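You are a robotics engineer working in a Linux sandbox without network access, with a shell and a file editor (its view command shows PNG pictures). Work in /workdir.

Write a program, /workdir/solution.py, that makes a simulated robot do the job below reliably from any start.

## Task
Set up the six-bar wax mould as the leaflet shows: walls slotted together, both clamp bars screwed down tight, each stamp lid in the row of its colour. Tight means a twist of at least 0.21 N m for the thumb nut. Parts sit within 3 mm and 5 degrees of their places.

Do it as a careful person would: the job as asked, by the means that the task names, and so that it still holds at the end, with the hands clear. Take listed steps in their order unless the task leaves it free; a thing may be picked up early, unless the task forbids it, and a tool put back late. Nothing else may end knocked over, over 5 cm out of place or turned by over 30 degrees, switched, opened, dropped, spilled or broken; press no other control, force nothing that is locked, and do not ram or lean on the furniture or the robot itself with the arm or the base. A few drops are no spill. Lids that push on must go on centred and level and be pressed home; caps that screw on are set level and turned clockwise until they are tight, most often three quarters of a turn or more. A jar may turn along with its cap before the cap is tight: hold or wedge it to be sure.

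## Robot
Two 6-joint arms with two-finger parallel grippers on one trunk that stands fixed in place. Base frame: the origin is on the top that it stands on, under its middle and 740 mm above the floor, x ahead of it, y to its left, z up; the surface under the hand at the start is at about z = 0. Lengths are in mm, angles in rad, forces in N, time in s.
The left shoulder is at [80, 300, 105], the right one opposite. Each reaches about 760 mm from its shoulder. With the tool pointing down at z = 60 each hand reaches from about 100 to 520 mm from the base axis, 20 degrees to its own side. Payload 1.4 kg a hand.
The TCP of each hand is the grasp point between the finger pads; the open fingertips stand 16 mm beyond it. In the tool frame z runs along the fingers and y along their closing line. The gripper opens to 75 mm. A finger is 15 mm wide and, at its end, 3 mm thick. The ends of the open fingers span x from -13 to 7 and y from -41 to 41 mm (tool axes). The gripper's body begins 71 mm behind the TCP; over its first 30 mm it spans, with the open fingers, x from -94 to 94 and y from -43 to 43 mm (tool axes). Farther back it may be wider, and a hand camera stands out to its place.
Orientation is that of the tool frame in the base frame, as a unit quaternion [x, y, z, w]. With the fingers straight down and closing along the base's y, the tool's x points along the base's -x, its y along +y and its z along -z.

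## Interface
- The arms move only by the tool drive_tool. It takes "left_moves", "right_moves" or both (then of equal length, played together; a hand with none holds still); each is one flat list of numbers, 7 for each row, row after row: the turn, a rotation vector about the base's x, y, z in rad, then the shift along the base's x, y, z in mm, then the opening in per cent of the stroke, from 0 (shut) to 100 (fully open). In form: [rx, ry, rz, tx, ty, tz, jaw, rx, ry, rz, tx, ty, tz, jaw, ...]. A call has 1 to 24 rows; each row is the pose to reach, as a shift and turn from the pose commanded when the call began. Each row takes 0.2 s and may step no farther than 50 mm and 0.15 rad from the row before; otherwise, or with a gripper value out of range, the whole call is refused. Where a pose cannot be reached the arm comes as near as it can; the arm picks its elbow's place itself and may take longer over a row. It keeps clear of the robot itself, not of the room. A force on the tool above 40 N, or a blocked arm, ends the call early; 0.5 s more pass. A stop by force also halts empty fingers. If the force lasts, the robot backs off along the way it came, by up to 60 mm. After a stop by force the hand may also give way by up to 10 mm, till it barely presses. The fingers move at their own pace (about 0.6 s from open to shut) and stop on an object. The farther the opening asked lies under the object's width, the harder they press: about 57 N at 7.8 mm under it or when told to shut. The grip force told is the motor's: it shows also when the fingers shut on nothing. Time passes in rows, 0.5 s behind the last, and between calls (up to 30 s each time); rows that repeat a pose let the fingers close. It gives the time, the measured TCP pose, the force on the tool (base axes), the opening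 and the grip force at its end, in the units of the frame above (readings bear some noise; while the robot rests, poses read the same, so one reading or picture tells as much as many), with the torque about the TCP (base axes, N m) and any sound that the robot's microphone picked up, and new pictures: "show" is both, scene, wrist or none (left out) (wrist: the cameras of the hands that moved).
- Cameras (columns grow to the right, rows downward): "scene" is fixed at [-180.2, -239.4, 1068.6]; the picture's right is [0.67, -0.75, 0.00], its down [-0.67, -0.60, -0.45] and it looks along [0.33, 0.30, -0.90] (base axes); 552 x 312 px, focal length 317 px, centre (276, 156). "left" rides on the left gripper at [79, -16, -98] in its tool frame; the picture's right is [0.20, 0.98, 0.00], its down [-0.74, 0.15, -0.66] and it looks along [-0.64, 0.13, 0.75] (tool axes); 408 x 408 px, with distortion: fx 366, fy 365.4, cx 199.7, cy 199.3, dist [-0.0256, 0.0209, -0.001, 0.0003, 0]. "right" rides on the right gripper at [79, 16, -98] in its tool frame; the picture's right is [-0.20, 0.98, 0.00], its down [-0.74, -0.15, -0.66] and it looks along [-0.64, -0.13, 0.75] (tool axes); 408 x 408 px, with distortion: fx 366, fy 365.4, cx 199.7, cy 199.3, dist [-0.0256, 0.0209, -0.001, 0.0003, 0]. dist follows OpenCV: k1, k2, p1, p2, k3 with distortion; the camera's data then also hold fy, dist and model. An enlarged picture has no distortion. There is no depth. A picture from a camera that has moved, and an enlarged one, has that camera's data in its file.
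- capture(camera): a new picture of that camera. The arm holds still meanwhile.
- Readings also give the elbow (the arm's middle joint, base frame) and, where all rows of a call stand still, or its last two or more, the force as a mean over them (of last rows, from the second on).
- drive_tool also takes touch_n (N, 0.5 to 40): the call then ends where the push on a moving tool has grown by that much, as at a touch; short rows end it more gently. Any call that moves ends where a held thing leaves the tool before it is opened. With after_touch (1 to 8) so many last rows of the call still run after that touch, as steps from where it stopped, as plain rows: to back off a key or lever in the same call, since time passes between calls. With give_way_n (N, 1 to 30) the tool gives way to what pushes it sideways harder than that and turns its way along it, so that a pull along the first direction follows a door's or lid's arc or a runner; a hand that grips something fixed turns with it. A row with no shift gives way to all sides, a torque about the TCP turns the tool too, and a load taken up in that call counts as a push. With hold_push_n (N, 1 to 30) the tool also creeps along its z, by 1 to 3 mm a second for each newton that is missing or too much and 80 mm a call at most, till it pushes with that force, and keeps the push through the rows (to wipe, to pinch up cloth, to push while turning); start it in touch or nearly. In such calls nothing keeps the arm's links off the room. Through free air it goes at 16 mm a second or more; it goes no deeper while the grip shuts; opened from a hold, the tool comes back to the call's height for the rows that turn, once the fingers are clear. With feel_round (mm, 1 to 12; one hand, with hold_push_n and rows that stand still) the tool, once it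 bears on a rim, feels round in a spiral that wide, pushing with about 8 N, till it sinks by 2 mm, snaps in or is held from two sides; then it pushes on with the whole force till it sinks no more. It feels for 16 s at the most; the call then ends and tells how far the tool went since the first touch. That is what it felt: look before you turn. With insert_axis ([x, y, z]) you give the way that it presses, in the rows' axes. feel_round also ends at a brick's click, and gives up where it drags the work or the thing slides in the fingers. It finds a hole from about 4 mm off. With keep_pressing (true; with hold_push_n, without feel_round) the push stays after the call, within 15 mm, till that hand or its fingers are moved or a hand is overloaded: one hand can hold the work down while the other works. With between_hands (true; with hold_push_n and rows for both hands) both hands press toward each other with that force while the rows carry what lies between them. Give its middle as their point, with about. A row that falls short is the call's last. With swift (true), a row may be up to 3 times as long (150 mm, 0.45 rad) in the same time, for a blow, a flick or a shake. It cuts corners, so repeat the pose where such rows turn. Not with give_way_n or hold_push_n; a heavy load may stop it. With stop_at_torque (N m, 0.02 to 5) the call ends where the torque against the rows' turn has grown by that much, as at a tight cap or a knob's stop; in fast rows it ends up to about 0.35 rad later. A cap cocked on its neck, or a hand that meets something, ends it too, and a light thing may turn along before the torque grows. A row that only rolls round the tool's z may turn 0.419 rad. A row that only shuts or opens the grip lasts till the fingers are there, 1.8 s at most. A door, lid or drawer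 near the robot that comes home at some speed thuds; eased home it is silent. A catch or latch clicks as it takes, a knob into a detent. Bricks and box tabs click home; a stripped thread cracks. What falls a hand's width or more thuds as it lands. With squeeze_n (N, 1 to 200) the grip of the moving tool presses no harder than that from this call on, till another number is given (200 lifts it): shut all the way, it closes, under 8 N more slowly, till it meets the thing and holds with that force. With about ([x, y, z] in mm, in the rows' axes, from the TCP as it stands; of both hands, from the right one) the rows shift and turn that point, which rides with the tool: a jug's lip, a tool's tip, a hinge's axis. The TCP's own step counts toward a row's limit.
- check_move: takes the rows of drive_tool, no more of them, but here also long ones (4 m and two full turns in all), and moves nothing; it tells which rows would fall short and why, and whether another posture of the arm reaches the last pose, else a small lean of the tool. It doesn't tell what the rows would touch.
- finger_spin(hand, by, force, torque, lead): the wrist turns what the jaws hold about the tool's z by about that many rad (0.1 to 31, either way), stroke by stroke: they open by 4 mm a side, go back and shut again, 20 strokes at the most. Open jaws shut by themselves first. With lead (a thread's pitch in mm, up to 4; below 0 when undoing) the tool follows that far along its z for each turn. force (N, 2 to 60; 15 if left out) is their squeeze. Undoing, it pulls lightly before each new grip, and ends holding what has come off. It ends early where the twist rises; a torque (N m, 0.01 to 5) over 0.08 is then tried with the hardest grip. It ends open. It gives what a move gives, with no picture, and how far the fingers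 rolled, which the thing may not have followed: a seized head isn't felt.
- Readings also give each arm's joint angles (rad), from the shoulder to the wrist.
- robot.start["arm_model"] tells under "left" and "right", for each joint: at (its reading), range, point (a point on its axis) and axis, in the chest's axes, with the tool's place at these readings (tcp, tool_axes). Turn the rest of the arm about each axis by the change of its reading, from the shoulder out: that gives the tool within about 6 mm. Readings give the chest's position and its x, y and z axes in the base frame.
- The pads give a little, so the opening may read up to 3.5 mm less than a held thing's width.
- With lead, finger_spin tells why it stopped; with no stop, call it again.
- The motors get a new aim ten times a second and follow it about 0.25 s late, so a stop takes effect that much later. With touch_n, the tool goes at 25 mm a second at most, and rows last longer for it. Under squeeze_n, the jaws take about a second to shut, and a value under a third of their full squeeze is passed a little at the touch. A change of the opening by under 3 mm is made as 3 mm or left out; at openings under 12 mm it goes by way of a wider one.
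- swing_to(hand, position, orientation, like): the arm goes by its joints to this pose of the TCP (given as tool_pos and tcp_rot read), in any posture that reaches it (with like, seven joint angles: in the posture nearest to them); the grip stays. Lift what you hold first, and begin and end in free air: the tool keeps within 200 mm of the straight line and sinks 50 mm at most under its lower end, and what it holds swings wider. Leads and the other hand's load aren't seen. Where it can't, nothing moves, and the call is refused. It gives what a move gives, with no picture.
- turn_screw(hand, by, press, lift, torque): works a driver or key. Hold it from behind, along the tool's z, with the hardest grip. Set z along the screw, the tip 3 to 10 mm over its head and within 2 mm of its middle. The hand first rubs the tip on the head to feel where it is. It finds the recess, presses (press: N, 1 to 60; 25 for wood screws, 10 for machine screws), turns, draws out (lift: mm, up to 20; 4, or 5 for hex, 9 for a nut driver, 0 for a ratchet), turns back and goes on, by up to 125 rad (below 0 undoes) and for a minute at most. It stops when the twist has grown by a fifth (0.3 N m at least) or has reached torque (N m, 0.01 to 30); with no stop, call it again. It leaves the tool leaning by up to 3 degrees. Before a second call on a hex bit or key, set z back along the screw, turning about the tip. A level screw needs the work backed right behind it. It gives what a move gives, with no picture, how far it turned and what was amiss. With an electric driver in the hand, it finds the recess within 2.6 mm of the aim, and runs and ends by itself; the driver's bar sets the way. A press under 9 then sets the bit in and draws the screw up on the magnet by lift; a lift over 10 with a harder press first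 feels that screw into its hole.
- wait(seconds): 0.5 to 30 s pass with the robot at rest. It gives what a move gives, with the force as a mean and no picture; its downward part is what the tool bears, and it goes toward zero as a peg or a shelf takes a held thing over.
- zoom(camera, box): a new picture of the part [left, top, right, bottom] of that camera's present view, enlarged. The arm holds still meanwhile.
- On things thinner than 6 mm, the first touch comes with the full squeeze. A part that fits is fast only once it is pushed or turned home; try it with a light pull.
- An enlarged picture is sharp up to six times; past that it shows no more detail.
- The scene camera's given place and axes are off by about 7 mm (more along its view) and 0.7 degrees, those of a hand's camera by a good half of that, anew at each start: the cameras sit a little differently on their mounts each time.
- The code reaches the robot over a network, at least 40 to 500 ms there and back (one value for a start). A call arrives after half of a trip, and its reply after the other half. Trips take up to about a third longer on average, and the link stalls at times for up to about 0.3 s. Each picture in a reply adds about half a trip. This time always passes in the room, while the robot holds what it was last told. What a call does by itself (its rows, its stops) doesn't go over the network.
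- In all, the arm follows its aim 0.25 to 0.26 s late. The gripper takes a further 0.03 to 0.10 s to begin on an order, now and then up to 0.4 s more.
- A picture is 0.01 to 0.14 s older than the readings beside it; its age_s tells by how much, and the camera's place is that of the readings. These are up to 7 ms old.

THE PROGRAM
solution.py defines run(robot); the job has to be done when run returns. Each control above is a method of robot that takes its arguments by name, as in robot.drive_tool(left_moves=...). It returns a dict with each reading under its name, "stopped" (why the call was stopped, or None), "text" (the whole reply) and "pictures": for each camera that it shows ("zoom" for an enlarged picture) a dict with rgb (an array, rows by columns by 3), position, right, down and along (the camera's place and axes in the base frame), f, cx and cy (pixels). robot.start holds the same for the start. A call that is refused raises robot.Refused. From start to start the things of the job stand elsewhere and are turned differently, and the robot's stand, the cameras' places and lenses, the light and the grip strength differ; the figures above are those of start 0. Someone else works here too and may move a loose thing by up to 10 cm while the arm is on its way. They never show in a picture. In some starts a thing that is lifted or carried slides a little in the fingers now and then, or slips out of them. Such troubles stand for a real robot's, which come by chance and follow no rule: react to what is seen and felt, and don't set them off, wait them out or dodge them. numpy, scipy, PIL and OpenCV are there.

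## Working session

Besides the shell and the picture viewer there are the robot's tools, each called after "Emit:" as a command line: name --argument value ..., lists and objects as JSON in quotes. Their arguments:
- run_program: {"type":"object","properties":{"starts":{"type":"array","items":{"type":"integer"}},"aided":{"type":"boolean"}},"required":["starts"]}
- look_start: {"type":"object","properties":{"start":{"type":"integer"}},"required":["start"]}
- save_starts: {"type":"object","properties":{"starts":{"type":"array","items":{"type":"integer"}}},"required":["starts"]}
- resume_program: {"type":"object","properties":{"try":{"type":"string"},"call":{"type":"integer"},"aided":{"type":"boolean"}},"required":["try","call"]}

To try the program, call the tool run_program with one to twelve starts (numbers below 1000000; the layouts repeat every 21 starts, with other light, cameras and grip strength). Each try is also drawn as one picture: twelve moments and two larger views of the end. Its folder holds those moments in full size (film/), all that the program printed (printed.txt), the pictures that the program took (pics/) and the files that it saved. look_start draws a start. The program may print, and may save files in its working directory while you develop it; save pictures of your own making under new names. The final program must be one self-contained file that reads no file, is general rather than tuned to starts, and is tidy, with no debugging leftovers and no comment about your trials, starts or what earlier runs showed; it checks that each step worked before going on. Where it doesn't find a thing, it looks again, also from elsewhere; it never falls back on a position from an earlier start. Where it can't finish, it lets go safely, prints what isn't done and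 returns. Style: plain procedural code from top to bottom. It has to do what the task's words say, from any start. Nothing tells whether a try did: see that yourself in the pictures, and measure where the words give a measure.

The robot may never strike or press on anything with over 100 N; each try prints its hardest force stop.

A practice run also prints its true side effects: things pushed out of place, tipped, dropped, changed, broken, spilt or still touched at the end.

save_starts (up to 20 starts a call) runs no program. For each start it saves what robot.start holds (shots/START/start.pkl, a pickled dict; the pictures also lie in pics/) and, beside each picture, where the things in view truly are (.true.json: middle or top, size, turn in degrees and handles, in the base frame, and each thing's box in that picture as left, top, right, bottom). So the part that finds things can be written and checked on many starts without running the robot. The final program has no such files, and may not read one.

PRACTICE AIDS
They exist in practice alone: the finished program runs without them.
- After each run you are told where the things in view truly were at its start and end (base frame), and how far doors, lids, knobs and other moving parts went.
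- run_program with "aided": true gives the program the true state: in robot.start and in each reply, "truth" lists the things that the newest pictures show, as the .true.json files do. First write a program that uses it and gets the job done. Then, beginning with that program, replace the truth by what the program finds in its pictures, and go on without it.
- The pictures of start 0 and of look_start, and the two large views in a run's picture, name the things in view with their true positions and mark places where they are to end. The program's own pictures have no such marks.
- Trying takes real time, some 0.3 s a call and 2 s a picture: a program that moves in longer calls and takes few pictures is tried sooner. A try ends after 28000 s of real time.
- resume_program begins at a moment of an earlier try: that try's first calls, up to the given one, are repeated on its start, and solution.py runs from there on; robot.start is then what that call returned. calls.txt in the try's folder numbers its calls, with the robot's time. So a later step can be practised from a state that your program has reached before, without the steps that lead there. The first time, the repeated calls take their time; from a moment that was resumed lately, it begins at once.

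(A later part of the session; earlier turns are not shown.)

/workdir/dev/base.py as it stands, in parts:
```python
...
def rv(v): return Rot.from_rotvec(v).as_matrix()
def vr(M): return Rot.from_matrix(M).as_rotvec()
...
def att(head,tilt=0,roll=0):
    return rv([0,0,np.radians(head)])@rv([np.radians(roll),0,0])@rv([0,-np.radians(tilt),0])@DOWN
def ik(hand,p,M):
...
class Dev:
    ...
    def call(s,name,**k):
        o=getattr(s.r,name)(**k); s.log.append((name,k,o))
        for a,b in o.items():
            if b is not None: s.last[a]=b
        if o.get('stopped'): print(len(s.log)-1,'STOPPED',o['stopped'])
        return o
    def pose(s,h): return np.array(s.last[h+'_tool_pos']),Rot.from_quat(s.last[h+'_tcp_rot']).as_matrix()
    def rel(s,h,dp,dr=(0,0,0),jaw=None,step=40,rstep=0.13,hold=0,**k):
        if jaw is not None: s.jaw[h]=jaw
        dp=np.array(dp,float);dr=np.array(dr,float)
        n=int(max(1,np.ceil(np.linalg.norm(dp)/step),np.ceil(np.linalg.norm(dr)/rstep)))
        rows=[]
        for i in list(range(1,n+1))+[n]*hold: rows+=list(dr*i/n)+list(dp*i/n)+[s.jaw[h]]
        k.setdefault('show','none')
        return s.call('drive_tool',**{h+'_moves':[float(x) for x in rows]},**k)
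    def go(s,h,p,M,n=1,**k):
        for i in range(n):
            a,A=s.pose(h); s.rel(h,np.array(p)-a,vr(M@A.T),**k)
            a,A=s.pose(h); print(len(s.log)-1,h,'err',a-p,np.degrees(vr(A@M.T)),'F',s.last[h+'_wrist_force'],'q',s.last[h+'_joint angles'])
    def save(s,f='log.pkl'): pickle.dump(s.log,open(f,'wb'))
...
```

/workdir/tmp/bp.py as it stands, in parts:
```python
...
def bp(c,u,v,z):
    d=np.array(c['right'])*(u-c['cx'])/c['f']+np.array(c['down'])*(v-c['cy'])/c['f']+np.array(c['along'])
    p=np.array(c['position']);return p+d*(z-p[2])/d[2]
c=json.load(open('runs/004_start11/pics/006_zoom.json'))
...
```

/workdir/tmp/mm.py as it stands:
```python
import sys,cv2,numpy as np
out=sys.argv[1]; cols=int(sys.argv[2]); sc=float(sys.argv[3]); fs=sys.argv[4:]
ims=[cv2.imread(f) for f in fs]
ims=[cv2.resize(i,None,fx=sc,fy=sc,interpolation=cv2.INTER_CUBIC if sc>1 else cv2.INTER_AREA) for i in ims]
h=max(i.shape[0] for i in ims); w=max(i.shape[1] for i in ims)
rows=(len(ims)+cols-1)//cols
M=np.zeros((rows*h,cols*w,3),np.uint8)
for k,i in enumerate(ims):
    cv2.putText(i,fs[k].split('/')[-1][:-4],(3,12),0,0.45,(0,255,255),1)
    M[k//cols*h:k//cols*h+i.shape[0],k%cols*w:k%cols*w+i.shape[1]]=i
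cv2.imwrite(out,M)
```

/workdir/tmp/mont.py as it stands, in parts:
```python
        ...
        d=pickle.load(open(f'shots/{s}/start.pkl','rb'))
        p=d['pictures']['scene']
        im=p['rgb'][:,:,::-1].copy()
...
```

Emit:
run_program --starts '[11]' --aided true

```text
start 11: the program ran to its end; ended at 28 s after 33 calls; force stops 0; side effects: none; picture: runs/008_start11/film.png
truly, at the start (base frame, mm): long mould wall middle [376.0, 212.0, 21.0], turned 0.0 degrees; long mould wall middle [376.0, 248.0, 21.0], turned 0.0 degrees; long mould wall middle [376.0, 284.0, 21.0], turned 0.0 degrees; short mould wall middle [346.0, 503.0, 14.0], turned -144.0 degrees; short mould wall middle [376.0, 356.0, 18.0], turned 0.0 degrees; short mould wall middle [376.0, 392.0, 18.0], turned 0.0 degrees; short mould wall middle [376.0, 428.0, 18.0], turned 0.0 degrees; clamp bar middle [109.0, 67.0, 6.0], turned -98.0 degrees; clamp bar middle [221.0, -10.0, 6.0], turned -103.0 degrees; stamp lid middle [498.0, -257.0, 16.0], turned -98.0 degrees; stamp lid middle [244.0, -432.0, 16.0], turned 156.0 degrees; stamp lid middle [486.0, -500.0, 16.0], turned -20.0 degrees; stamp lid middle [254.0, -243.0, 16.0], turned 14.0 degrees; stamp lid middle [407.0, -236.0, 16.0], turned -82.0 degrees; stamp lid middle [368.0, -369.0, 16.0], turned -42.0 degrees; thumb nut middle [116.0, -184.0, 9.0], turned 134.0 degrees
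truly, at the end (base frame, mm): long mould wall middle [376.0, 212.0, 21.0], turned 0.0 degrees; long mould wall middle [376.0, 248.0, 21.0], turned 0.0 degrees; long mould wall middle [376.0, 284.0, 21.0], turned 0.0 degrees; short mould wall middle [346.0, 503.0, 14.0], turned -144.0 degrees; short mould wall middle [376.0, 356.0, 18.0], turned 0.0 degrees; short mould wall middle [376.0, 392.0, 18.0], turned 0.0 degrees; short mould wall middle [376.0, 428.0, 18.0], turned 0.0 degrees; clamp bar middle [109.0, 67.0, 6.0], turned -98.0 degrees; clamp bar middle [187.0, 33.0, 6.0], turned -102.0 degrees; stamp lid middle [498.0, -257.0, 16.0], turned -98.0 degrees; stamp lid middle [486.0, -500.0, 16.0], turned -20.0 degrees; stamp lid middle [254.0, -243.0, 16.0], turned 14.0 degrees; stamp lid middle [407.0, -236.0, 16.0], turned -82.0 degrees; stamp lid middle [368.0, -369.0, 16.0], turned -42.0 degrees; thumb nut middle [116.0, -184.0, 9.0], turned 134.0 degrees; thumb nut middle [235.0, -318.0, 9.0], turned 122.0 degrees
1 left err [ 4.   3.1 -1.4] [0.49 0.5  0.62] F [2.2, 0.6, 0.5] q [0.295, 0.012, 0.0, 1.723, 1.243, 1.08, -1.222]
2 left err [-3.4 -2.5  2. ] [ 0.24 -0.31 -0.48] F [2.0, -1.7, 1.8] q [0.199, -0.031, 0.0, 2.1, 0.85, 0.724, -1.279]
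3 left err [-0.6 -0.4  1.1] [-0.2  -0.69  0.05] F [0.1, -1.2, 1.6] q [0.188, -0.031, 0.0, 2.107, 0.834, 0.717, -1.283]
4 right err [ 0.3  0.7 -2.1] [ 0.19  0.75 -0.18] F [3.4, 0.9, 1.6] q [0.445, -0.194, 0.0, 2.07, 1.276, 1.562, 0.012]
5 right err [-1.8 -0.6  3.1] [-0.01 -0.26  0.05] F [2.4, 1.1, 2.1] q [1.068, -0.386, 0.0, 2.34, 1.185, 1.574, 0.195]
6 right err [-0.5  0.1  1. ] [ 0.3  -0.37 -0.1 ] F [0.0, -0.1, 1.4] q [1.063, -0.386, 0.0, 2.349, 1.171, 1.574, 0.194]
8 right err [ 1.   2.1 33.6] [ 0.46 -0.17 -0.31] F [-0.3, 2.6, 4.3] q [1.056, -0.356, 0.0, 2.428, 1.061, 1.569, 0.188]
9 right err [ 1.   2.  33.6] [ 0.46 -0.17 -0.31] F [-0.3, 3.1, 4.4] q [1.056, -0.356, 0.0, 2.428, 1.061, 1.569, 0.188]
10 right err [ 1.   2.  33.6] [ 0.46 -0.17 -0.31] F [-0.8, 1.3, 4.6] q [1.056, -0.356, 0.0, 2.428, 1.061, 1.569, 0.188]
0.0 39.0
16 right err [5.6 4.5 1.6] [ 2.43 -1.78 -0.16] F [-6.2, -7.4, -3.9] q [0.873, 0.606, 0.0, 0.979, 1.504, 1.569, -0.696]
17 right err [5.9 4.8 1.9] [ 2.51 -1.86 -0.24] F [-3.8, -4.6, -3.8] q [0.871, 0.606, 0.0, 0.977, 1.503, 1.569, -0.695]
19 right err [-4.  -5.4 -2.9] [-0.54  2.47  1.35] F [3.9, 1.9, 0.3] q [0.309, 0.218, 0.0, 1.564, 1.403, 1.567, -0.241]
20 left err [-2.5  0.4 -0.4] [-0.71  0.3  -0.11] F [0.4, 1.1, 0.0] q [0.499, 0.127, 0.0, 1.979, 0.648, 0.958, -0.949]
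21 left err [ 1.9 -0.9 -0.6] [-0.2   0.15 -0.06] F [-2.6, 1.9, -0.4] q [0.501, 0.145, 0.0, 1.958, 0.654, 0.967, -0.949]
25 left err [-0.3  1.5  0.6] [-0.24 -0.24 -0.16] F [-0.1, 3.5, 0.1] q [1.084, 0.276, 0.0, 1.686, 1.175, 1.573, -0.49]
26 left err [ 0.7 -0.7 -0.2] [ 0.32  0.16 -0.16] F [-0.5, 0.6, -0.5] q [1.084, 0.297, 0.0, 1.663, 1.187, 1.571, -0.49]
```

```bash
cd /workdir; grep -v ' err ' runs/008_start11/printed.txt | cut -c1-200; python3 tmp/mm.py tmp/a.png 4 1 $(ls runs/008_start11/pics/*.png | sed -n '6,7p;9,14p')
```

```text
0.0 39.0
```

View /workdir/tmp/a.png

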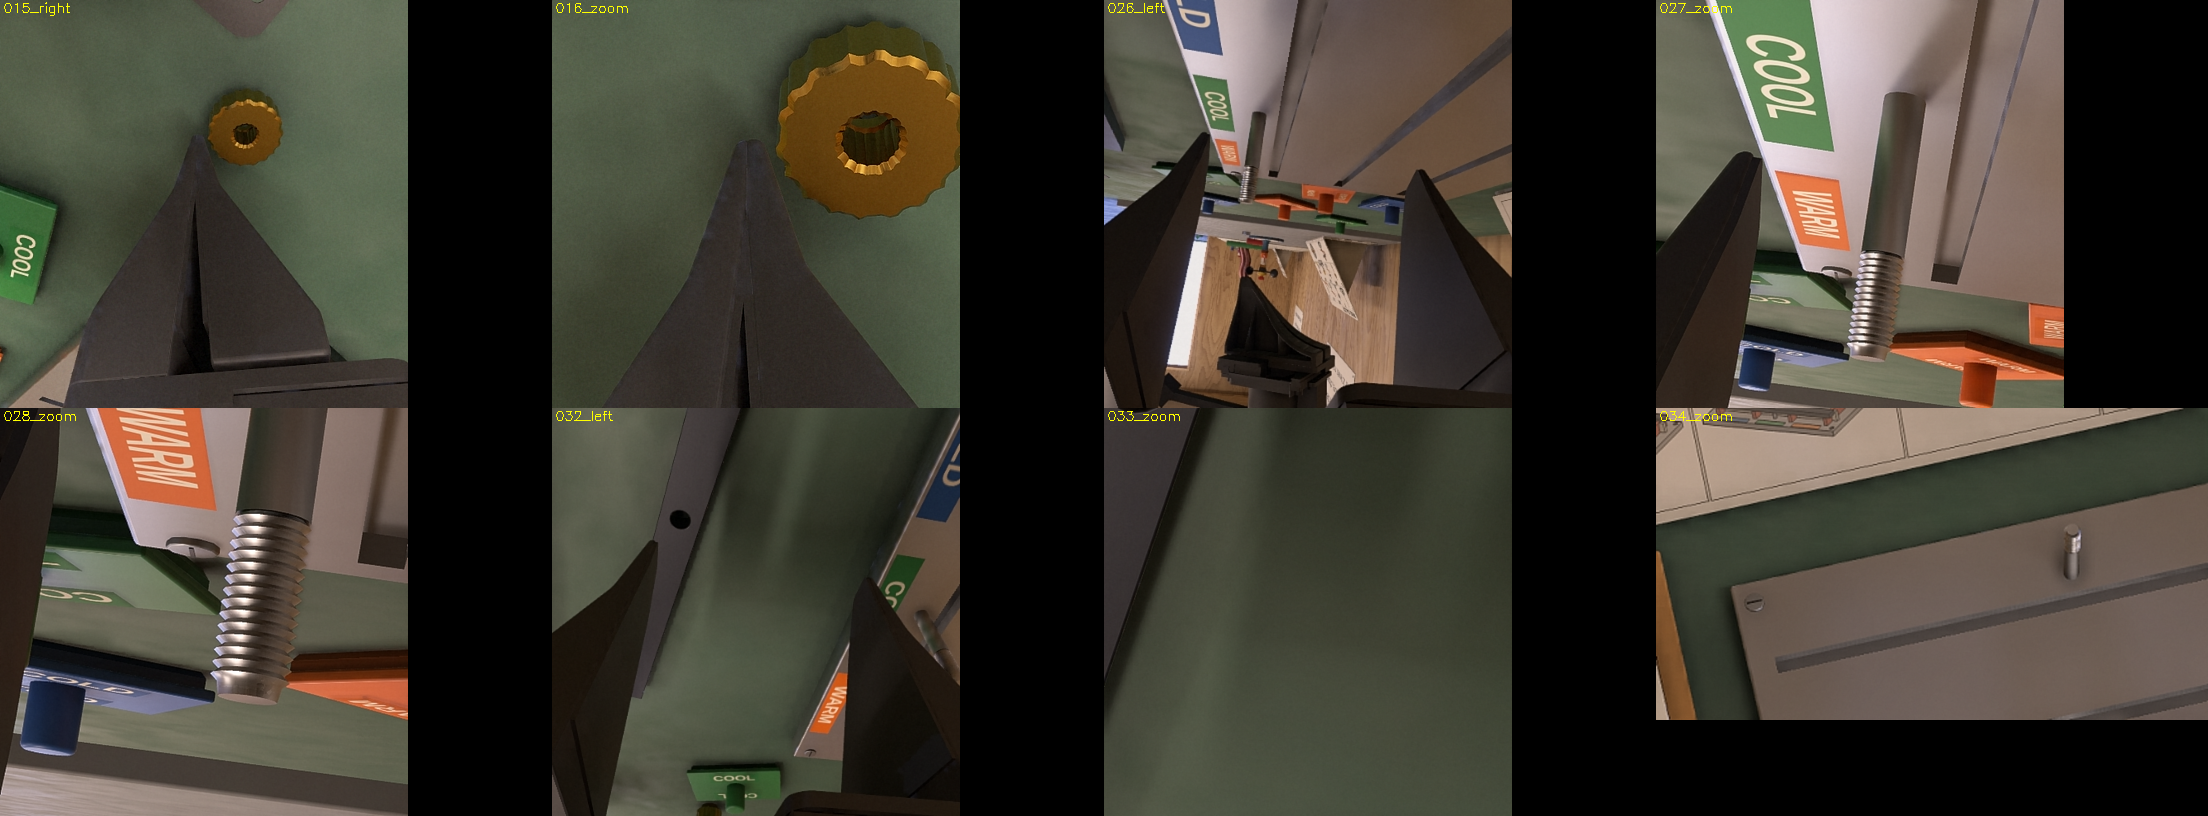

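```bash
cd /workdir; cat > solution.py <<'E'
import sys,os,json; sys.path.insert(0,'/workdir/dev')
from base import *
LO=np.array([-2.5,-1.5,0,0.1,-1.5,0.1,-2.0]);HI=np.array([2.9,2,0,3,1.5,3.05,2.0])
def ok(h,p,M):
    q,m=ik(h,p,M)
    return q is not None and m>8 and (q>=LO).all() and (q<=HI).all()
def run(robot):
    d=Dev(robot); rng=np.random.default_rng(1)
    L=[t for t in robot.start['truth'] if t['name'].startswith('long')]
    c=np.array([L[0]['centre'][0]+24,min(t['centre'][1] for t in L)-212,10]); print(c)
    try:
      for h,s in (('left',1),('right',-1)):
        o='right' if s>0 else 'left'
        d.go(o,[250,-480*s,130],att(-40*s,10))
        n=0
        while n<36:
            p=c+[rng.uniform(-200,70),rng.uniform(-250,250),rng.uniform(85,200)]
            M=att(rng.uniform(-170,170),rng.uniform(-10,35),rng.uniform(-10,10))
            cam=p+M@[79,-16*s,-98]; al=M@[-.64,.13*s,.75]; al=al+M@[.74,-.15*s,.66]*.2
            hit=cam+al*(10-cam[2])/al[2]
            if np.abs(hit-c)[0]>80 or np.abs(hit-c)[1]>140: continue
            a,A=d.pose(h); w=vr(M@A.T)
            if np.linalg.norm(w)>2 or not all(ok(h,a+(p-a)*t,rv(w*t)@A) for t in np.linspace(.05,1,20)): continue
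            d.go(h,p,M,jaw=100); d.call('capture',camera=h); n+=1
            if n%6==0:
                d.call('zoom',camera=h,box=[100,0,304,204])
                for k in range(4):
                    d.rel(h,rng.normal(size=3)*2,rng.normal(size=3)*.01); d.call('capture',camera=h)
    finally: d.save()
E
```

```text
(no output)
```

Emit:
run_program --starts '[11,7]' --aided true

```text
start 11: the program ran to its end; ended at 221 s after 254 calls; force stops 0; side effects: none; picture: runs/009_start11/film.png
truly, at the start (base frame, mm): long mould wall middle [376.0, 212.0, 21.0], turned 0.0 degrees; long mould wall middle [376.0, 248.0, 21.0], turned 0.0 degrees; long mould wall middle [376.0, 284.0, 21.0], turned 0.0 degrees; short mould wall middle [346.0, 503.0, 14.0], turned -144.0 degrees; short mould wall middle [376.0, 356.0, 18.0], turned 0.0 degrees; short mould wall middle [376.0, 392.0, 18.0], turned 0.0 degrees; short mould wall middle [376.0, 428.0, 18.0], turned 0.0 degrees; clamp bar middle [109.0, 67.0, 6.0], turned -98.0 degrees; clamp bar middle [221.0, -10.0, 6.0], turned -103.0 degrees; stamp lid middle [498.0, -257.0, 16.0], turned -98.0 degrees; stamp lid middle [244.0, -432.0, 16.0], turned 156.0 degrees; stamp lid middle [486.0, -500.0, 16.0], turned -20.0 degrees; stamp lid middle [254.0, -243.0, 16.0], turned 14.0 degrees; stamp lid middle [407.0, -236.0, 16.0], turned -82.0 degrees; stamp lid middle [368.0, -369.0, 16.0], turned -42.0 degrees; thumb nut middle [116.0, -184.0, 9.0], turned 134.0 degrees
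truly, at the end (base frame, mm): long mould wall middle [376.0, 212.0, 21.0], turned 0.0 degrees; long mould wall middle [376.0, 248.0, 21.0], turned 0.0 degrees; long mould wall middle [376.0, 284.0, 21.0], turned 0.0 degrees; short mould wall middle [346.0, 503.0, 14.0], turned -144.0 degrees; short mould wall middle [376.0, 356.0, 18.0], turned 0.0 degrees; short mould wall middle [376.0, 392.0, 18.0], turned 0.0 degrees; short mould wall middle [376.0, 428.0, 18.0], turned 0.0 degrees; clamp bar middle [109.0, 67.0, 6.0], turned -98.0 degrees; clamp bar middle [221.0, -10.0, 6.0], turned -103.0 degrees; stamp lid middle [244.0, -432.0, 16.0], turned 156.0 degrees; stamp lid middle [486.0, -500.0, 16.0], turned -20.0 degrees; stamp lid middle [254.0, -243.0, 16.0], turned 14.0 degrees; stamp lid middle [407.0, -236.0, 16.0], turned -82.0 degrees; thumb nut middle [116.0, -184.0, 9.0], turned 134.0 degrees; leaflet middle [655.0, 65.0, 133.0], turned -90.0 degrees
, 0.0, 1.812, 1.333, 1.571, 0.269]
179 right err [-2.43  0.01  2.4 ] [1.02 0.91 0.12] F [-2.7, -3.6, -1.7] q [0.974, 0.501, 0.0, 1.138, 1.314, 1.667, 0.291]
181 right err [ 1.2   3.71 -3.28] [-0.73  0.09  1.48] F [1.5, 3.1, 2.5] q [0.819, -0.049, 0.0, 1.703, 1.347, 1.672, 0.702]
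192 right err [-4.2   3.61  1.13] [1.16 0.2  0.09] F [-4.1, -2.8, -2.9] q [0.735, 0.241, 0.0, 1.471, 1.395, 1.674, 0.501]
194 right err [3.83 0.07 0.88] [-0.82 -0.65 -0.36] F [-0.5, 0.2, 0.0] q [0.667, 0.106, 0.0, 1.471, 1.4, 1.662, 0.312]
196 right err [-0.48 -2.32  0.98] [-0.48  0.37  0.11] F [2.2, 1.5, 3.8] q [0.478, -0.464, 0.0, 2.072, 1.066, 1.529, 0.129]
198 right err [-0.83 -2.28  3.27] [ 0.81 -0.73  0.29] F [-5.0, -6.6, -2.3] q [0.716, 0.536, 0.0, 1.192, 1.299, 1.937, 1.655]
200 right err [ 1.68  2.8  -6.69] [-1.13 -0.2  -0.65] F [1.5, 2.6, 1.7] q [0.66, 0.206, 0.0, 1.726, 0.791, 1.529, 0.216]
202 right err [-2.74 -0.54  6.  ] [ 0.52 -0.02  0.35] F [-10.8, -3.2, -3.8] q [0.435, 0.627, 0.0, 1.07, 1.34, 1.056, -1.407]
213 right err [0.97 0.91 2.18] [-0.76 -0.42  0.49] F [2.0, 0.2, 1.3] q [0.929, -0.213, 0.0, 1.826, 1.169, 1.845, 0.661]
215 right err [-2.63 -2.24  3.25] [ 0.33 -0.04 -0.82] F [-6.4, -1.6, -3.7] q [0.461, 0.101, 0.0, 1.752, 0.935, 1.124, -0.787]
217 right err [4.29 2.66 3.77] [ 1.31 -0.09 -0.32] F [-2.0, -3.7, 0.3] q [0.859, 0.227, 0.0, 1.656, 1.121, 1.672, -1.292]
219 right err [ 1.18 -3.58 -5.35] [-0.86  1.07  1.15] F [3.1, 3.4, 3.0] q [0.873, -0.101, 0.0, 1.756, 1.11, 1.473, 0.185]
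221 right err [-4.79 -3.72  0.67] [0.73 0.61 0.47] F [-1.5, -4.9, -3.7] q [1.014, 0.047, 0.0, 1.672, 0.969, 1.735, 0.211]
223 right err [-0.27  7.34  2.37] [ 0.33 -0.97 -0.46] F [-9.4, -2.1, -3.6] q [0.459, 0.531, 0.0, 1.211, 1.107, 1.213, -0.543]
234 right err [ 2.71 -0.73 -0.26] [ 0.44 -0.48  0.65] F [-3.4, -4.1, -4.1] q [0.654, 0.452, 0.0, 1.077, 1.283, 1.445, -0.372]
236 right err [-0.63 -1.44  7.64] [ 0.18 -0.09  0.1 ] F [-1.8, -9.0, -4.3] q [1.183, 0.539, 0.0, 1.084, 1.316, 1.845, 0.707]
238 right err [-1.94 -2.43  1.39] [-0.41 -0.88 -0.59] F [-5.9, -4.6, -2.9] q [0.808, 0.482, 0.0, 1.29, 1.049, 1.604, -0.202]
240 right err [-0.53  2.98 -9.61] [-1.18  0.68  0.26] F [-2.7, -0.5, -2.7] q [0.637, 0.396, 0.0, 1.293, 1.354, 1.267, -1.534]
242 right err [-0.41 -3.34  9.11] [ 0.22 -0.91  0.13] F [0.7, -0.6, 0.8] q [0.745, 0.527, 0.0, 1.042, 1.258, 1.319, -0.438]
244 right err [ 3.1   2.13 -5.66] [-0.71  0.56 -0.65] F [6.8, 4.2, 2.6] q [0.522, 0.265, 0.0, 1.47, 1.154, 1.264, -0.791]

start 7: the program ran to its end; ended at 228 s after 254 calls; force stops 0; side effects: none; picture: runs/009_start7/film.png
truly, at the start (base frame, mm): long mould wall middle [376.0, 212.0, 21.0], turned 0.0 degrees; long mould wall middle [376.0, 248.0, 21.0], turned 0.0 degrees; long mould wall middle [376.0, 284.0, 21.0], turned 0.0 degrees; short mould wall middle [484.0, 503.0, 14.0], turned 173.0 degrees; short mould wall middle [376.0, 356.0, 18.0], turned 0.0 degrees; short mould wall middle [376.0, 392.0, 18.0], turned 0.0 degrees; short mould wall middle [376.0, 428.0, 18.0], turned 0.0 degrees; clamp bar middle [177.0, 27.0, 6.0], turned -90.0 degrees; clamp bar middle [245.0, 2.0, 6.0], turned -93.0 degrees; stamp lid middle [303.0, -252.0, 16.0], turned 63.0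 degrees; stamp lid middle [187.0, -395.0, 16.0], turned 67.0 degrees; stamp lid middle [375.0, -374.0, 16.0], turned -76.0 degrees; stamp lid middle [148.0, -203.0, 16.0], turned 2.0 degrees; stamp lid middle [460.0, -259.0, 16.0], turned -30.0 degrees; stamp lid middle [549.0, -398.0, 16.0], turned -26.0 degrees; thumb nut middle [53.0, -81.0, 9.0], turned 24.0 degrees
truly, at the end (base frame, mm): long mould wall middle [376.0, 212.0, 21.0], turned 0.0 degrees; long mould wall middle [376.0, 248.0, 21.0], turned 0.0 degrees; long mould wall middle [376.0, 284.0, 21.0], turned 0.0 degrees; short mould wall middle [484.0, 503.0, 14.0], turned 173.0 degrees; short mould wall middle [376.0, 356.0, 18.0], turned 0.0 degrees; short mould wall middle [376.0, 392.0, 18.0], turned 0.0 degrees; short mould wall middle [376.0, 428.0, 18.0], turned 0.0 degrees; clamp bar middle [177.0, 27.0, 6.0], turned -90.0 degrees; clamp bar middle [245.0, 2.0, 6.0], turned -93.0 degrees; stamp lid middle [303.0, -252.0, 16.0], turned 63.0 degrees; stamp lid middle [187.0, -395.0, 16.0], turned 67.0 degrees; stamp lid middle [375.0, -374.0, 16.0], turned -76.0 degrees; stamp lid middle [148.0, -203.0, 16.0], turned 2.0 degrees; stamp lid middle [460.0, -259.0, 16.0], turned -30.0 degrees; stamp lid middle [549.0, -398.0, 16.0], turned -26.0 degrees; thumb nut middle [303.0, -367.0, 9.0], turned 84.0 degrees
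, 0.0, 1.815, 1.323, 1.557, 0.265]
179 right err [-2.43 -1.49  2.3 ] [ 0.85  0.48 -0.24] F [-5.5, -7.2, -4.1] q [0.974, 0.494, 0.0, 1.15, 1.311, 1.674, 0.295]
181 right err [ 1.3   4.41 -3.18] [-1.09  0.08  1.56] F [3.5, 4.6, 4.8] q [0.824, -0.042, 0.0, 1.698, 1.353, 1.677, 0.703]
192 right err [-4.5   1.51  2.23] [ 1.32 -0.04 -0.35] F [-0.7, -0.9, -0.7] q [0.731, 0.232, 0.0, 1.478, 1.393, 1.674, 0.504]
194 right err [ 4.43 -0.33 -2.42] [-1.23 -0.26 -0.39] F [0.1, 2.9, 0.8] q [0.665, 0.112, 0.0, 1.477, 1.396, 1.662, 0.309]
196 right err [-2.38 -0.92  2.58] [-0.23  0.16  0.27] F [2.3, 4.1, 3.9] q [0.489, -0.473, 0.0, 2.072, 1.068, 1.531, 0.138]
198 right err [-1.43 -2.58  1.47] [ 0.55 -0.34  0.58] F [-5.6, -6.1, -2.3] q [0.714, 0.538, 0.0, 1.197, 1.295, 1.934, 1.649]
200 right err [ 2.48  2.8  -5.89] [-0.59  0.17 -0.74] F [2.8, 3.7, 0.8] q [0.654, 0.208, 0.0, 1.721, 0.792, 1.517, 0.215]
202 right err [-2.04 -2.14  6.6 ] [0.58 0.07 0.37] F [-8.2, -2.2, -3.3] q [0.431, 0.63, 0.0, 1.063, 1.347, 1.054, -1.414]
213 right err [ 0.57  0.01 -4.72] [-0.42  0.24  0.23] F [1.4, -0.4, -1.2] q [0.918, -0.218, 0.0, 1.855, 1.147, 1.829, 0.66]
215 right err [-0.63 -0.84  3.85] [ 0.45  0.29 -0.55] F [-4.9, -1.2, -2.5] q [0.461, 0.115, 0.0, 1.733, 0.948, 1.117, -0.794]
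217 right err [2.09 2.76 4.67] [ 1.37 -0.24 -0.42] F [0.6, 0.4, 1.8] q [0.866, 0.218, 0.0, 1.662, 1.121, 1.674, -1.285]
219 right err [ 0.58 -3.58 -5.95] [-0.38  0.93  1.58] F [3.5, 1.8, 3.0] q [0.871, -0.11, 0.0, 1.768, 1.1, 1.466, 0.178]
221 right err [-5.49 -2.22 -1.13] [0.11 0.53 0.03] F [-2.3, -4.4, -3.2] q [1.023, 0.058, 0.0, 1.669, 0.97, 1.749, 0.222]
223 right err [4.13 3.74 1.97] [ 0.5  -0.96 -0.71] F [-4.5, -1.5, -1.6] q [0.445, 0.541, 0.0, 1.199, 1.11, 1.206, -0.552]
234 right err [ 2.01  1.27 -2.06] [ 0.19 -0.39  1.  ] F [-1.8, -2.1, -3.5] q [0.66, 0.456, 0.0, 1.08, 1.279, 1.449, -0.372]
236 right err [-1.93 -3.54 10.04] [-0.07 -0.87 -0.17] F [-2.3, -9.1, -3.6] q [1.19, 0.525, 0.0, 1.094, 1.318, 1.859, 0.716]
238 right err [ 0.46 -0.23  1.39] [-0.06 -0.54 -0.67] F [-2.4, -0.9, -0.8] q [0.805, 0.496, 0.0, 1.269, 1.056, 1.595, -0.201]
240 right err [ -1.73   2.58 -12.41] [-1.53  0.45  0.4 ] F [0.1, 0.9, -2.4] q [0.642, 0.389, 0.0, 1.312, 1.342, 1.274, -1.532]
242 right err [ 0.09 -3.04 10.61] [ 0.44 -1.06  0.27] F [0.0, -1.9, 0.6] q [0.745, 0.525, 0.0, 1.038, 1.26, 1.318, -0.442]
244 right err [ 1.5   2.13 -4.26] [-0.89  0.33 -1.03] F [5.4, 3.7, 3.1] q [0.525, 0.258, 0.0, 1.471, 1.154, 1.271, -0.78]
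```

```bash
cd /workdir; ls runs; du -sh runs; df -h /workdir | tail -1
```

```text
002_start1
004_start11
005_start11
006_start11
007_start11
008_start11
009_start11
009_start7
269M	runs
/dev/vda        252G  1.7G   80G   3% /
```

```bash
cd /workdir; mkdir -p src; cat > src/a_geom.py <<'E'
"""Sets up the six-bar wax mould: walls, clamp bars, thumb nuts, stamp lids.

Every part is found by fitting a model of its edges to the pictures. A held part and the mould
are fitted in the same picture of the hand's camera, and the hand is moved by their difference.
Lengths are in mm; a pose is a 4 x 4 matrix in the base frame.
"""
import cv2
import numpy as np
from scipy.ndimage import gaussian_filter1d
from scipy.optimize import least_squares
from scipy.spatial import ConvexHull
from scipy.spatial.transform import Rotation

DEG = np.pi / 180
UP = np.array([0.0, 0.0, 1.0])


# ---------------------------------------------------------------- poses

def pose(shift=(0, 0, 0), turn=(0, 0, 0)):
    T = np.eye(4)
    T[:3, :3] = Rotation.from_rotvec(turn).as_matrix()
    T[:3, 3] = shift
    return T


def flat(x, y, z=0.0, yaw=0.0):
    return pose((x, y, z), (0, 0, yaw))


def inverse(T):
    S = np.eye(4)
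    S[:3, :3] = T[:3, :3].T
    S[:3, 3] = -T[:3, :3].T @ T[:3, 3]
    return S


def carry(T, points):
    return np.asarray(points, float) @ T[:3, :3].T + T[:3, 3]


def nudge(T, twist):
    """Shifts T and turns it about its own origin, both in base axes."""
    S = pose(T[:3, 3] + twist[:3], twist[3:])
    S[:3, :3] = S[:3, :3] @ T[:3, :3]
    return S


def gap(A, B):
    """The twist that takes A to B."""
    turn = Rotation.from_matrix(B[:3, :3] @ A[:3, :3].T).as_rotvec()
    return np.concatenate([B[:3, 3] - A[:3, 3], turn])


def raised(T, height):
    return pose((0, 0, height)) @ T


def yaw_of(T):
    return np.arctan2(T[1, 0], T[0, 0])


def levelled(T, z):
    return flat(T[0, 3], T[1, 3], z, yaw_of(T))


def lean_of(T):
    return np.arccos(np.clip(T[2, 2], -1, 1))


def wrap(angle, period=2 * np.pi):
    return (angle + period / 2) % period - period / 2


def doubt(T, about, shift, turn):
    """The twists of T that one sigma of shift (mm) and turn (degrees) of the frame `about` give."""
    axes = about[:3, :3]
    turns = axes * (np.asarray(turn, float) * DEG)
    swing = np.cross(turns.T, T[:3, 3] - about[:3, 3]).T
    return np.block([[axes * np.asarray(shift, float), swing], [np.zeros((3, 3)), turns]])

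E
cat > src/b_fit.py <<'E'

# ---------------------------------------------------------------- fitting a model to pictures

def make_view(picture, camera):
    """A picture without distortion, with the pose of its camera."""
    rgb = np.ascontiguousarray(picture["rgb"], dtype=np.uint8)
    f, centre = picture["f"], np.array([picture["cx"], picture["cy"]]) - 0.5
    if picture.get("dist") is not None:
        lens = np.array([[f, 0, centre[0]], [0, picture.get("fy", f), centre[1]], [0, 0, 1]])
        ideal = np.array([[f, 0, centre[0]], [0, f, centre[1]], [0, 0, 1]])
        maps = cv2.initUndistortRectifyMap(lens, np.asarray(picture["dist"], float), None, ideal,
                                           rgb.shape[1::-1], cv2.CV_32FC1)
        rgb = cv2.remap(rgb, *maps, cv2.INTER_CUBIC, borderMode=cv2.BORDER_REPLICATE)
    tone = 40 * np.log(cv2.GaussianBlur(rgb.astype(np.float32), (0, 0), 0.6) + 25)
    return {"rgb": rgb, "tone": tone, "f": f, "centre": centre, "T": camera,
            "size": np.array(rgb.shape[1::-1]), "blind": []}


def given_pose(picture):
    T = np.eye(4)
    axes = np.column_stack([picture["right"], picture["down"], picture["along"]])
    T[:3, :3] = Rotation.from_matrix(axes).as_matrix()
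    T[:3, 3] = picture["position"]
    return T


def project(view, points):
    local = carry(inverse(view["T"]), points)
    return local[..., :2] / np.maximum(local[..., 2:], 1e-3) * view["f"] + view["centre"]


def on_level(view, pixels, z):
    """Where the rays through these pixels meet the level z."""
    plane = (np.asarray(pixels, float) - view["centre"]) / view["f"]
    rays = np.concatenate([plane, np.ones_like(plane[..., :1])], -1) @ view["T"][:3, :3].T
    eye = view["T"][:3, 3]
    return eye + rays * (z - eye[2]) / np.minimum(rays[..., 2:], -1e-3)


def hidden(eye, points, bodies):
    """Which points lie behind one of the bodies, each a (model, pose)."""
    behind = np.zeros(len(points), bool)
    for model, T in bodies:
        back = inverse(T)
        start = carry(back, eye)
        rays = carry(back, points) - start
        for planes in model["solids"]:
            depth = -(planes[:, :3] @ start + planes[:, 3])
            rate = rays @ planes[:, :3].T
            cut = depth / np.where(np.abs(rate) < 1e-9, 1e-9, rate)
            enters = np.where(rate < -1e-9, cut, 0).max(1, initial=0)
            leaves = np.where(rate > -1e-9, cut, 1).min(1, initial=1)
            behind |= enters < leaves
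    return behind


def in_sight(view, points, bodies, border=3):
    pixels = project(view, points)
    seen = ((pixels > border) & (pixels < view["size"] - 1 - border)).all(1)
    seen &= carry(inverse(view["T"]), points)[:, 2] > 20
    seen[seen] = ~hidden(view["T"][:3, 3], points[seen], bodies + view["blind"])
    return seen


def edge_points(view, model, T, others, spacing):
    """Points on the edges that the view shows, about `spacing` pixels apart."""
    points, along = carry(T, model["points"]), model["along"] @ T[:3, :3].T
    sight = carry(inverse(T), view["T"][:3, 3]) - model["points"]
    facing = np.einsum("nij,nj->ni", model["faces"], sight) > 0
    shown = np.where(model["round"], facing[:, 0] != facing[:, 1], facing.any(1))
    stride = project(view, points + along) - project(view, points)
    length = np.linalg.norm(stride, axis=1) + 1e-9
    count = np.floor(np.cumsum(np.minimum(length / spacing, 1) * shown) + 1e-6)
    index = np.flatnonzero(np.diff(count, prepend=0) > 0)
    index = index[in_sight(view, points[index], [(model, T)] + others)]
    return index, points[index], stride[index] / length[index, None]


def edge_search(view, model, T, others, reach, spacing):
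    """For each edge point: the picture's edges across it, and how a twist of T moves it."""
    index, points, along = edge_points(view, model, T, others, spacing)
    steps = np.arange(-reach - 2, reach + 3, dtype=float)
    if not len(index):
        return np.zeros((0, 6)), np.zeros((0, len(steps) - 4)), np.zeros((0, len(steps) - 4)), index
    across = np.column_stack([-along[:, 1], along[:, 0]])
    lines = project(view, points)[:, None] + across[:, None] * steps[:, None]
    tone = 0
    for side in (-2, -1, 0, 1, 2):
        grid = (lines + side * along[:, None]).astype(np.float32)
        tone = tone + cv2.remap(view["tone"], grid, None, cv2.INTER_LINEAR, borderMode=cv2.BORDER_REPLICATE) / 5
    slope = np.linalg.norm(tone[:, 2:] - tone[:, :-2], axis=2) / 2
    before, here, after = slope[:, :-2], slope[:, 1:-1], slope[:, 2:]
    floor = 2 * np.quantile(slope, 0.3) + 0.15
    strength = np.maximum(here - floor, 0) * ((here >= before) & (here > after))
    strength = strength / (strength + floor + 0.8)
    place = steps[2:-2] + np.clip(0.5 * (after - before) / np.maximum(2 * here - before - after, 1e-6), -0.5, 0.5)
    local = carry(inverse(view["T"]), points)
    lean = -(across * local[:, :2]).sum(1) / local[:, 2]
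    pull = np.column_stack([across, lean]) * view["f"] / local[:, 2:] @ view["T"][:3, :3].T
    return np.hstack([pull, np.cross(points - T[:3, 3], pull)]), place, strength, index


def best_guess(moves, strength, start):
    """Searches all that the doubt allows for the pose whose edges meet most of the picture's."""
    random = np.random.default_rng(0)
    reach, rows = strength.shape[1] // 2, np.arange(len(moves))
    pool = np.vstack([start, 1.3 * random.standard_normal((1500, 6))])
    scatter = np.sqrt((moves ** 2).sum(1).mean())
    stiffness, ways = np.linalg.eigh(moves.T @ moves / len(moves))
    for blur in np.geomspace(max(scatter / 3, 1.5), 1.0, 6):
        field = gaussian_filter1d(strength, blur, axis=1) * blur * 2.5
        field = np.pad(np.minimum(field, 0.8), ((0, 0), (1, 1)))
        at = np.clip(np.rint((pool - start) @ moves.T) + reach + 1, 0, 2 * reach + 2).astype(int)
        score = field[rows, at].mean(1) - 0.004 * (pool ** 2).sum(1)
        best = pool[np.argsort(-score)[:30]]
        stride = np.minimum(0.6 * blur / np.sqrt(np.maximum(stiffness, 1e-9)), 0.5)
        jumps = (random.standard_normal((600, 6)) * random.uniform(0.2, 1, (600, 1)) * stride) @ ways.T
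        pool = np.vstack([best, np.repeat(best, 20, axis=0) + jumps])
    return best[0]


def fit(views, model, guess, doubts, others=()):
    """The model's pose in views of one camera. Returns it, with the share of edges met and its scatter."""
    spread, ways = np.linalg.eigh(doubts @ doubts.T)
    basis = ways * np.sqrt(np.maximum(spread, 0))
    others, z = list(others), np.zeros(6)
    lost = {"T": guess, "met": 0.0, "count": 0, "cov": doubts @ doubts.T, "off": 0.0}
    moves = edge_search(views[0], model, guess, others, 1, 10)[0] @ basis
    if len(moves) < 8:
        return lost
    reach = int(np.clip(3 * np.quantile(np.linalg.norm(moves, axis=1), 0.8), 6, 70))
    for reach in (reach, max(reach // 3, 6)):
        moves, _, strength, _ = edge_search(views[0], model, nudge(guess, basis @ z), others, reach, 7)
        if len(moves) < 8:
            return lost
        z = best_guess(moves @ basis, strength, z)
    for used, widths in ((views[:1], (2, 1.5, 1.2)), (views, (2.5, 1.8, 1.3, 1)), (views, (1, 0.8, 0.8, 0.8))):
        found = [edge_search(view, model, nudge(guess, basis @ z), others, 6, 5) for view in used]
        moves, place, strength = (np.vstack([part[k] for part in found]) for k in range(3))
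        if len(moves) < 8:
            return lost
        moves, start = moves @ basis, z.copy()
        for width in np.repeat(widths, 3):
            miss = place - (moves @ (z - start))[:, None]
            share = strength * np.exp(-0.5 * (miss / width) ** 2)
            share /= share.sum(1, keepdims=True) + 0.08
            weight = share.sum(1)
            sure = np.eye(6) + 0.7 * (moves.T * weight) @ moves
            z = z + np.linalg.solve(sure, 0.7 * moves.T @ (share * miss).sum(1) - z)
    return {"T": nudge(guess, basis @ z), "met": float(np.mean(weight > 0.5)), "count": len(moves),
            "cov": basis @ np.linalg.inv(sure) @ basis.T, "off": float(np.linalg.norm(z))}

E
cat > src/c_models.py <<'E'

# ---------------------------------------------------------------- models of the parts

def edge(start, end, face_a=UP, face_b=UP, rounded=False):
    """Sample points of one edge, with the normals of the two faces that meet there."""
    start, end = np.array(start, float), np.array(end, float)
    length = np.linalg.norm(end - start)
    margin = 0.7 if length > 4 else 0.0
    count = max(int(length / 0.7), 1)
    step = (end - start) * (1 - 2 * margin / length) / count
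    points = start + (end - start) * margin / length + step * (np.arange(count)[:, None] + 0.5)
    return {"points": points, "along": np.tile(step, (count, 1)), "round": np.full(count, rounded),
            "faces": np.tile(np.array([face_a, face_b], float), (count, 1, 1)), "solids": []}


def solid(corners, shrink=0.25):
    """A convex piece that hides what lies behind it."""
    planes = np.unique(ConvexHull(corners).equations.round(5), axis=0) + [0, 0, 0, shrink]
    return {"points": np.zeros((0, 3)), "along": np.zeros((0, 3)), "round": np.zeros(0, bool),
            "faces": np.zeros((0, 2, 3)), "solids": [planes]}


def corners_of(xs, ys, zs):
    return np.array([(x, y, z) for x in xs for y in ys for z in zs], float)


def block(xs, ys, zs):
    return solid(corners_of(xs, ys, zs))


def join(pieces):
    model = {key: np.concatenate([piece[key] for piece in pieces]) for key in ("points", "along", "round", "faces")}
    model["solids"] = [planes for piece in pieces for planes in piece["solids"]]
    return model


def placed(model, T):
    turn = T[:3, :3].T
    solids = [np.column_stack([p[:, :3] @ turn, p[:, 3] - p[:, :3] @ turn @ T[:3, 3]]) for p in model["solids"]]
    return {"points": carry(T, model["points"]), "along": model["along"] @ turn, "round": model["round"],
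            "faces": model["faces"] @ turn, "solids": solids}


def prism(outline, low, high, rounded=False, rims=(True, True), sides=True):
    """The edges of an upright prism on an anticlockwise outline; a clockwise one makes a hole."""
    outline = np.array(outline, float)
    ahead = np.roll(outline, -1, axis=0)
    normals = np.cross(np.pad(ahead - outline, ((0, 0), (0, 1))), UP)
    pieces = []
    for z, cap, wanted in zip((low, high), (-UP, UP), rims):
        if wanted:
            pieces += [edge([*a, z], [*b, z], normal, cap) for a, b, normal in zip(outline, ahead, normals)]
    if sides:
        pieces += [edge([*a, low], [*a, high], normals[k - 1], normals[k], rounded) for k, a in enumerate(outline)]
    return join(pieces)


def oblong(half_x, half_y, x=0.0, y=0.0):
    return np.array([(-1, -1), (1, -1), (1, 1), (-1, 1)]) * [half_x, half_y] + [x, y]


def circle(radius, x=0.0, y=0.0, count=40):
    angles = np.arange(count) * 2 * np.pi / count
    return np.column_stack([x + radius * np.cos(angles), y + radius * np.sin(angles)])


def drawn(outline, z):
    """An outline on a level face."""
    return join([edge([*a, z], [*b, z]) for a, b in zip(outline, np.roll(outline, -1, axis=0))])


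def peg(radius, low, high, x=0.0, y=0.0, rims=(True, True)):
    body = [(*point, z) for point in circle(radius, x, y, 10) for z in (low, high)]
    return join([prism(circle(radius, x, y), low, high, True, rims), solid(body)])

E
cat > dev/lib.py <<'E'
import sys,glob,pickle
for _f in sorted(glob.glob('/workdir/src/*.py')): exec(compile(open(_f).read(),_f,'exec'))
np.set_printoptions(precision=2,suppress=True,linewidth=170)
def draw(view,bodies,scale=2,spacing=5,cols=((0,255,255),(255,0,255),(255,255,0),(0,255,0))):
    im=cv2.resize(view['rgb'][:,:,::-1],None,fx=scale,fy=scale,interpolation=cv2.INTER_CUBIC)
    for k,(m,T) in enumerate(bodies):
        idx,P,al=edge_points(view,m,T,[b for j,b in enumerate(bodies) if j!=k],spacing)
        for u in (project(view,P)+.5)*scale-.5:
            cv2.circle(im,(int(round(u[0]*16)),int(round(u[1]*16))),12,cols[k%len(cols)],-1,cv2.LINE_AA,4)
    return im
def sheet(ims,cols,out='/workdir/tmp/a.png',scale=1):
    if scale!=1: ims=[cv2.resize(i,None,fx=scale,fy=scale,interpolation=cv2.INTER_AREA) for i in ims]
    h=max(i.shape[0] for i in ims); w=max(i.shape[1] for i in ims); rows=(len(ims)+cols-1)//cols
    M=np.zeros((rows*h,cols*w,3),np.uint8)
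    for k,i in enumerate(ims): M[k//cols*h:k//cols*h+i.shape[0],k%cols*w:k%cols*w+i.shape[1]]=i
    cv2.imwrite(out,M)
def label(im,t):
    cv2.putText(im,t,(4,16),0,0.55,(0,0,0),3); cv2.putText(im,t,(4,16),0,0.55,(255,255,255),1); return im
def shots(run):
    log=pickle.load(open(f'/workdir/runs/{run}/log.pkl','rb')); last={}; out=[]
    for i,(n,k,o) in enumerate(log):
        last={**last,**{a:b for a,b in o.items() if a!='pictures' and b is not None}}
        for c,p in (o.get('pictures') or {}).items():
            out.append(dict(i=i,cam=k.get('camera',c),zoom=c=='zoom',pic=p,last=last))
    return out
E
cat > tmp/t1.py <<'E'
exec(open('/workdir/dev/lib.py').read())
import time
def plate(P):
    hx,hy,top,pitch,gw,gl,gz,sx,sh,lx0,lx1,lp,lw,cx,cy=P
    pcs=[prism(oblong(hx,hy),0,top)]
    for x in (-pitch,0,pitch):
        pcs+=[prism(oblong(gw,gl,x)[::-1],gz,top,sides=False,rims=(False,True)),drawn(oblong(gw,gl,x),gz)]
    for a,b in ((-hx,-pitch-gw),(-pitch+gw,-gw),(gw,pitch-gw),(pitch+gw,hx)): pcs.append(block((a,b),(-hy,hy),(0,top)))
    pcs+=[block((-hx,hx),(gl,hy),(0,top)),block((-hx,hx),(-hy,-gl),(0,top))]
    for y in (-lp,0,lp): pcs.append(drawn(oblong((lx1-lx0)/2,lw,(lx0+lx1)/2,y),top))
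    for x in (-sx,sx): pcs.append(peg(4,top,sh,x,0,(False,True)))
    return join(pcs)
P0=np.array([110,166,10,63,5,153,4,78,62,-108,-90,90,36,100,156.])
if __name__=='__main__':
  M=plate(P0); ims=[]
  S=shots('008_start11')
  for s in S[-5:]:
    v=make_view(s['pic'],given_pose(s['pic'])); G=flat(400,0)
    t=time.time()
    r=fit([v],M,G,doubt(G,v['T'],[7,7,10],[.7,.7,.7]))
    print(time.time()-t,r['met'],r['count'],r['off'],gap(G,r['T'])*[1,1,1,57,57,57])
    ims.append(draw(v,[(M,r['T'])],1.6,8))
  sheet(ims[:4],2)
E
python3 tmp/t1.py
```

```text
0.05915975570678711 0.783625730994152 513 2.282914382073627 [-12.81 -11.3    8.88  -0.61  -0.07  -0.15]
0.051863670349121094 0.7478108581436077 571 2.542007953103128 [-11.64 -11.18   5.94  -0.34  -0.24   0.01]
0.08343172073364258 0.41058941058941056 1001 3.353591998112389 [-15.31  32.14  13.77   0.51   0.34   0.  ]
0.06743907928466797 0.37957124842370743 793 1.9121345021182818 [-15.12  -8.76  14.17  -0.39   0.26   0.05]
0.08206725120544434 0.6779170684667309 1037 1.7000846452364249 [-10.57 -11.63   4.57  -0.46  -0.05  -0.05]
```

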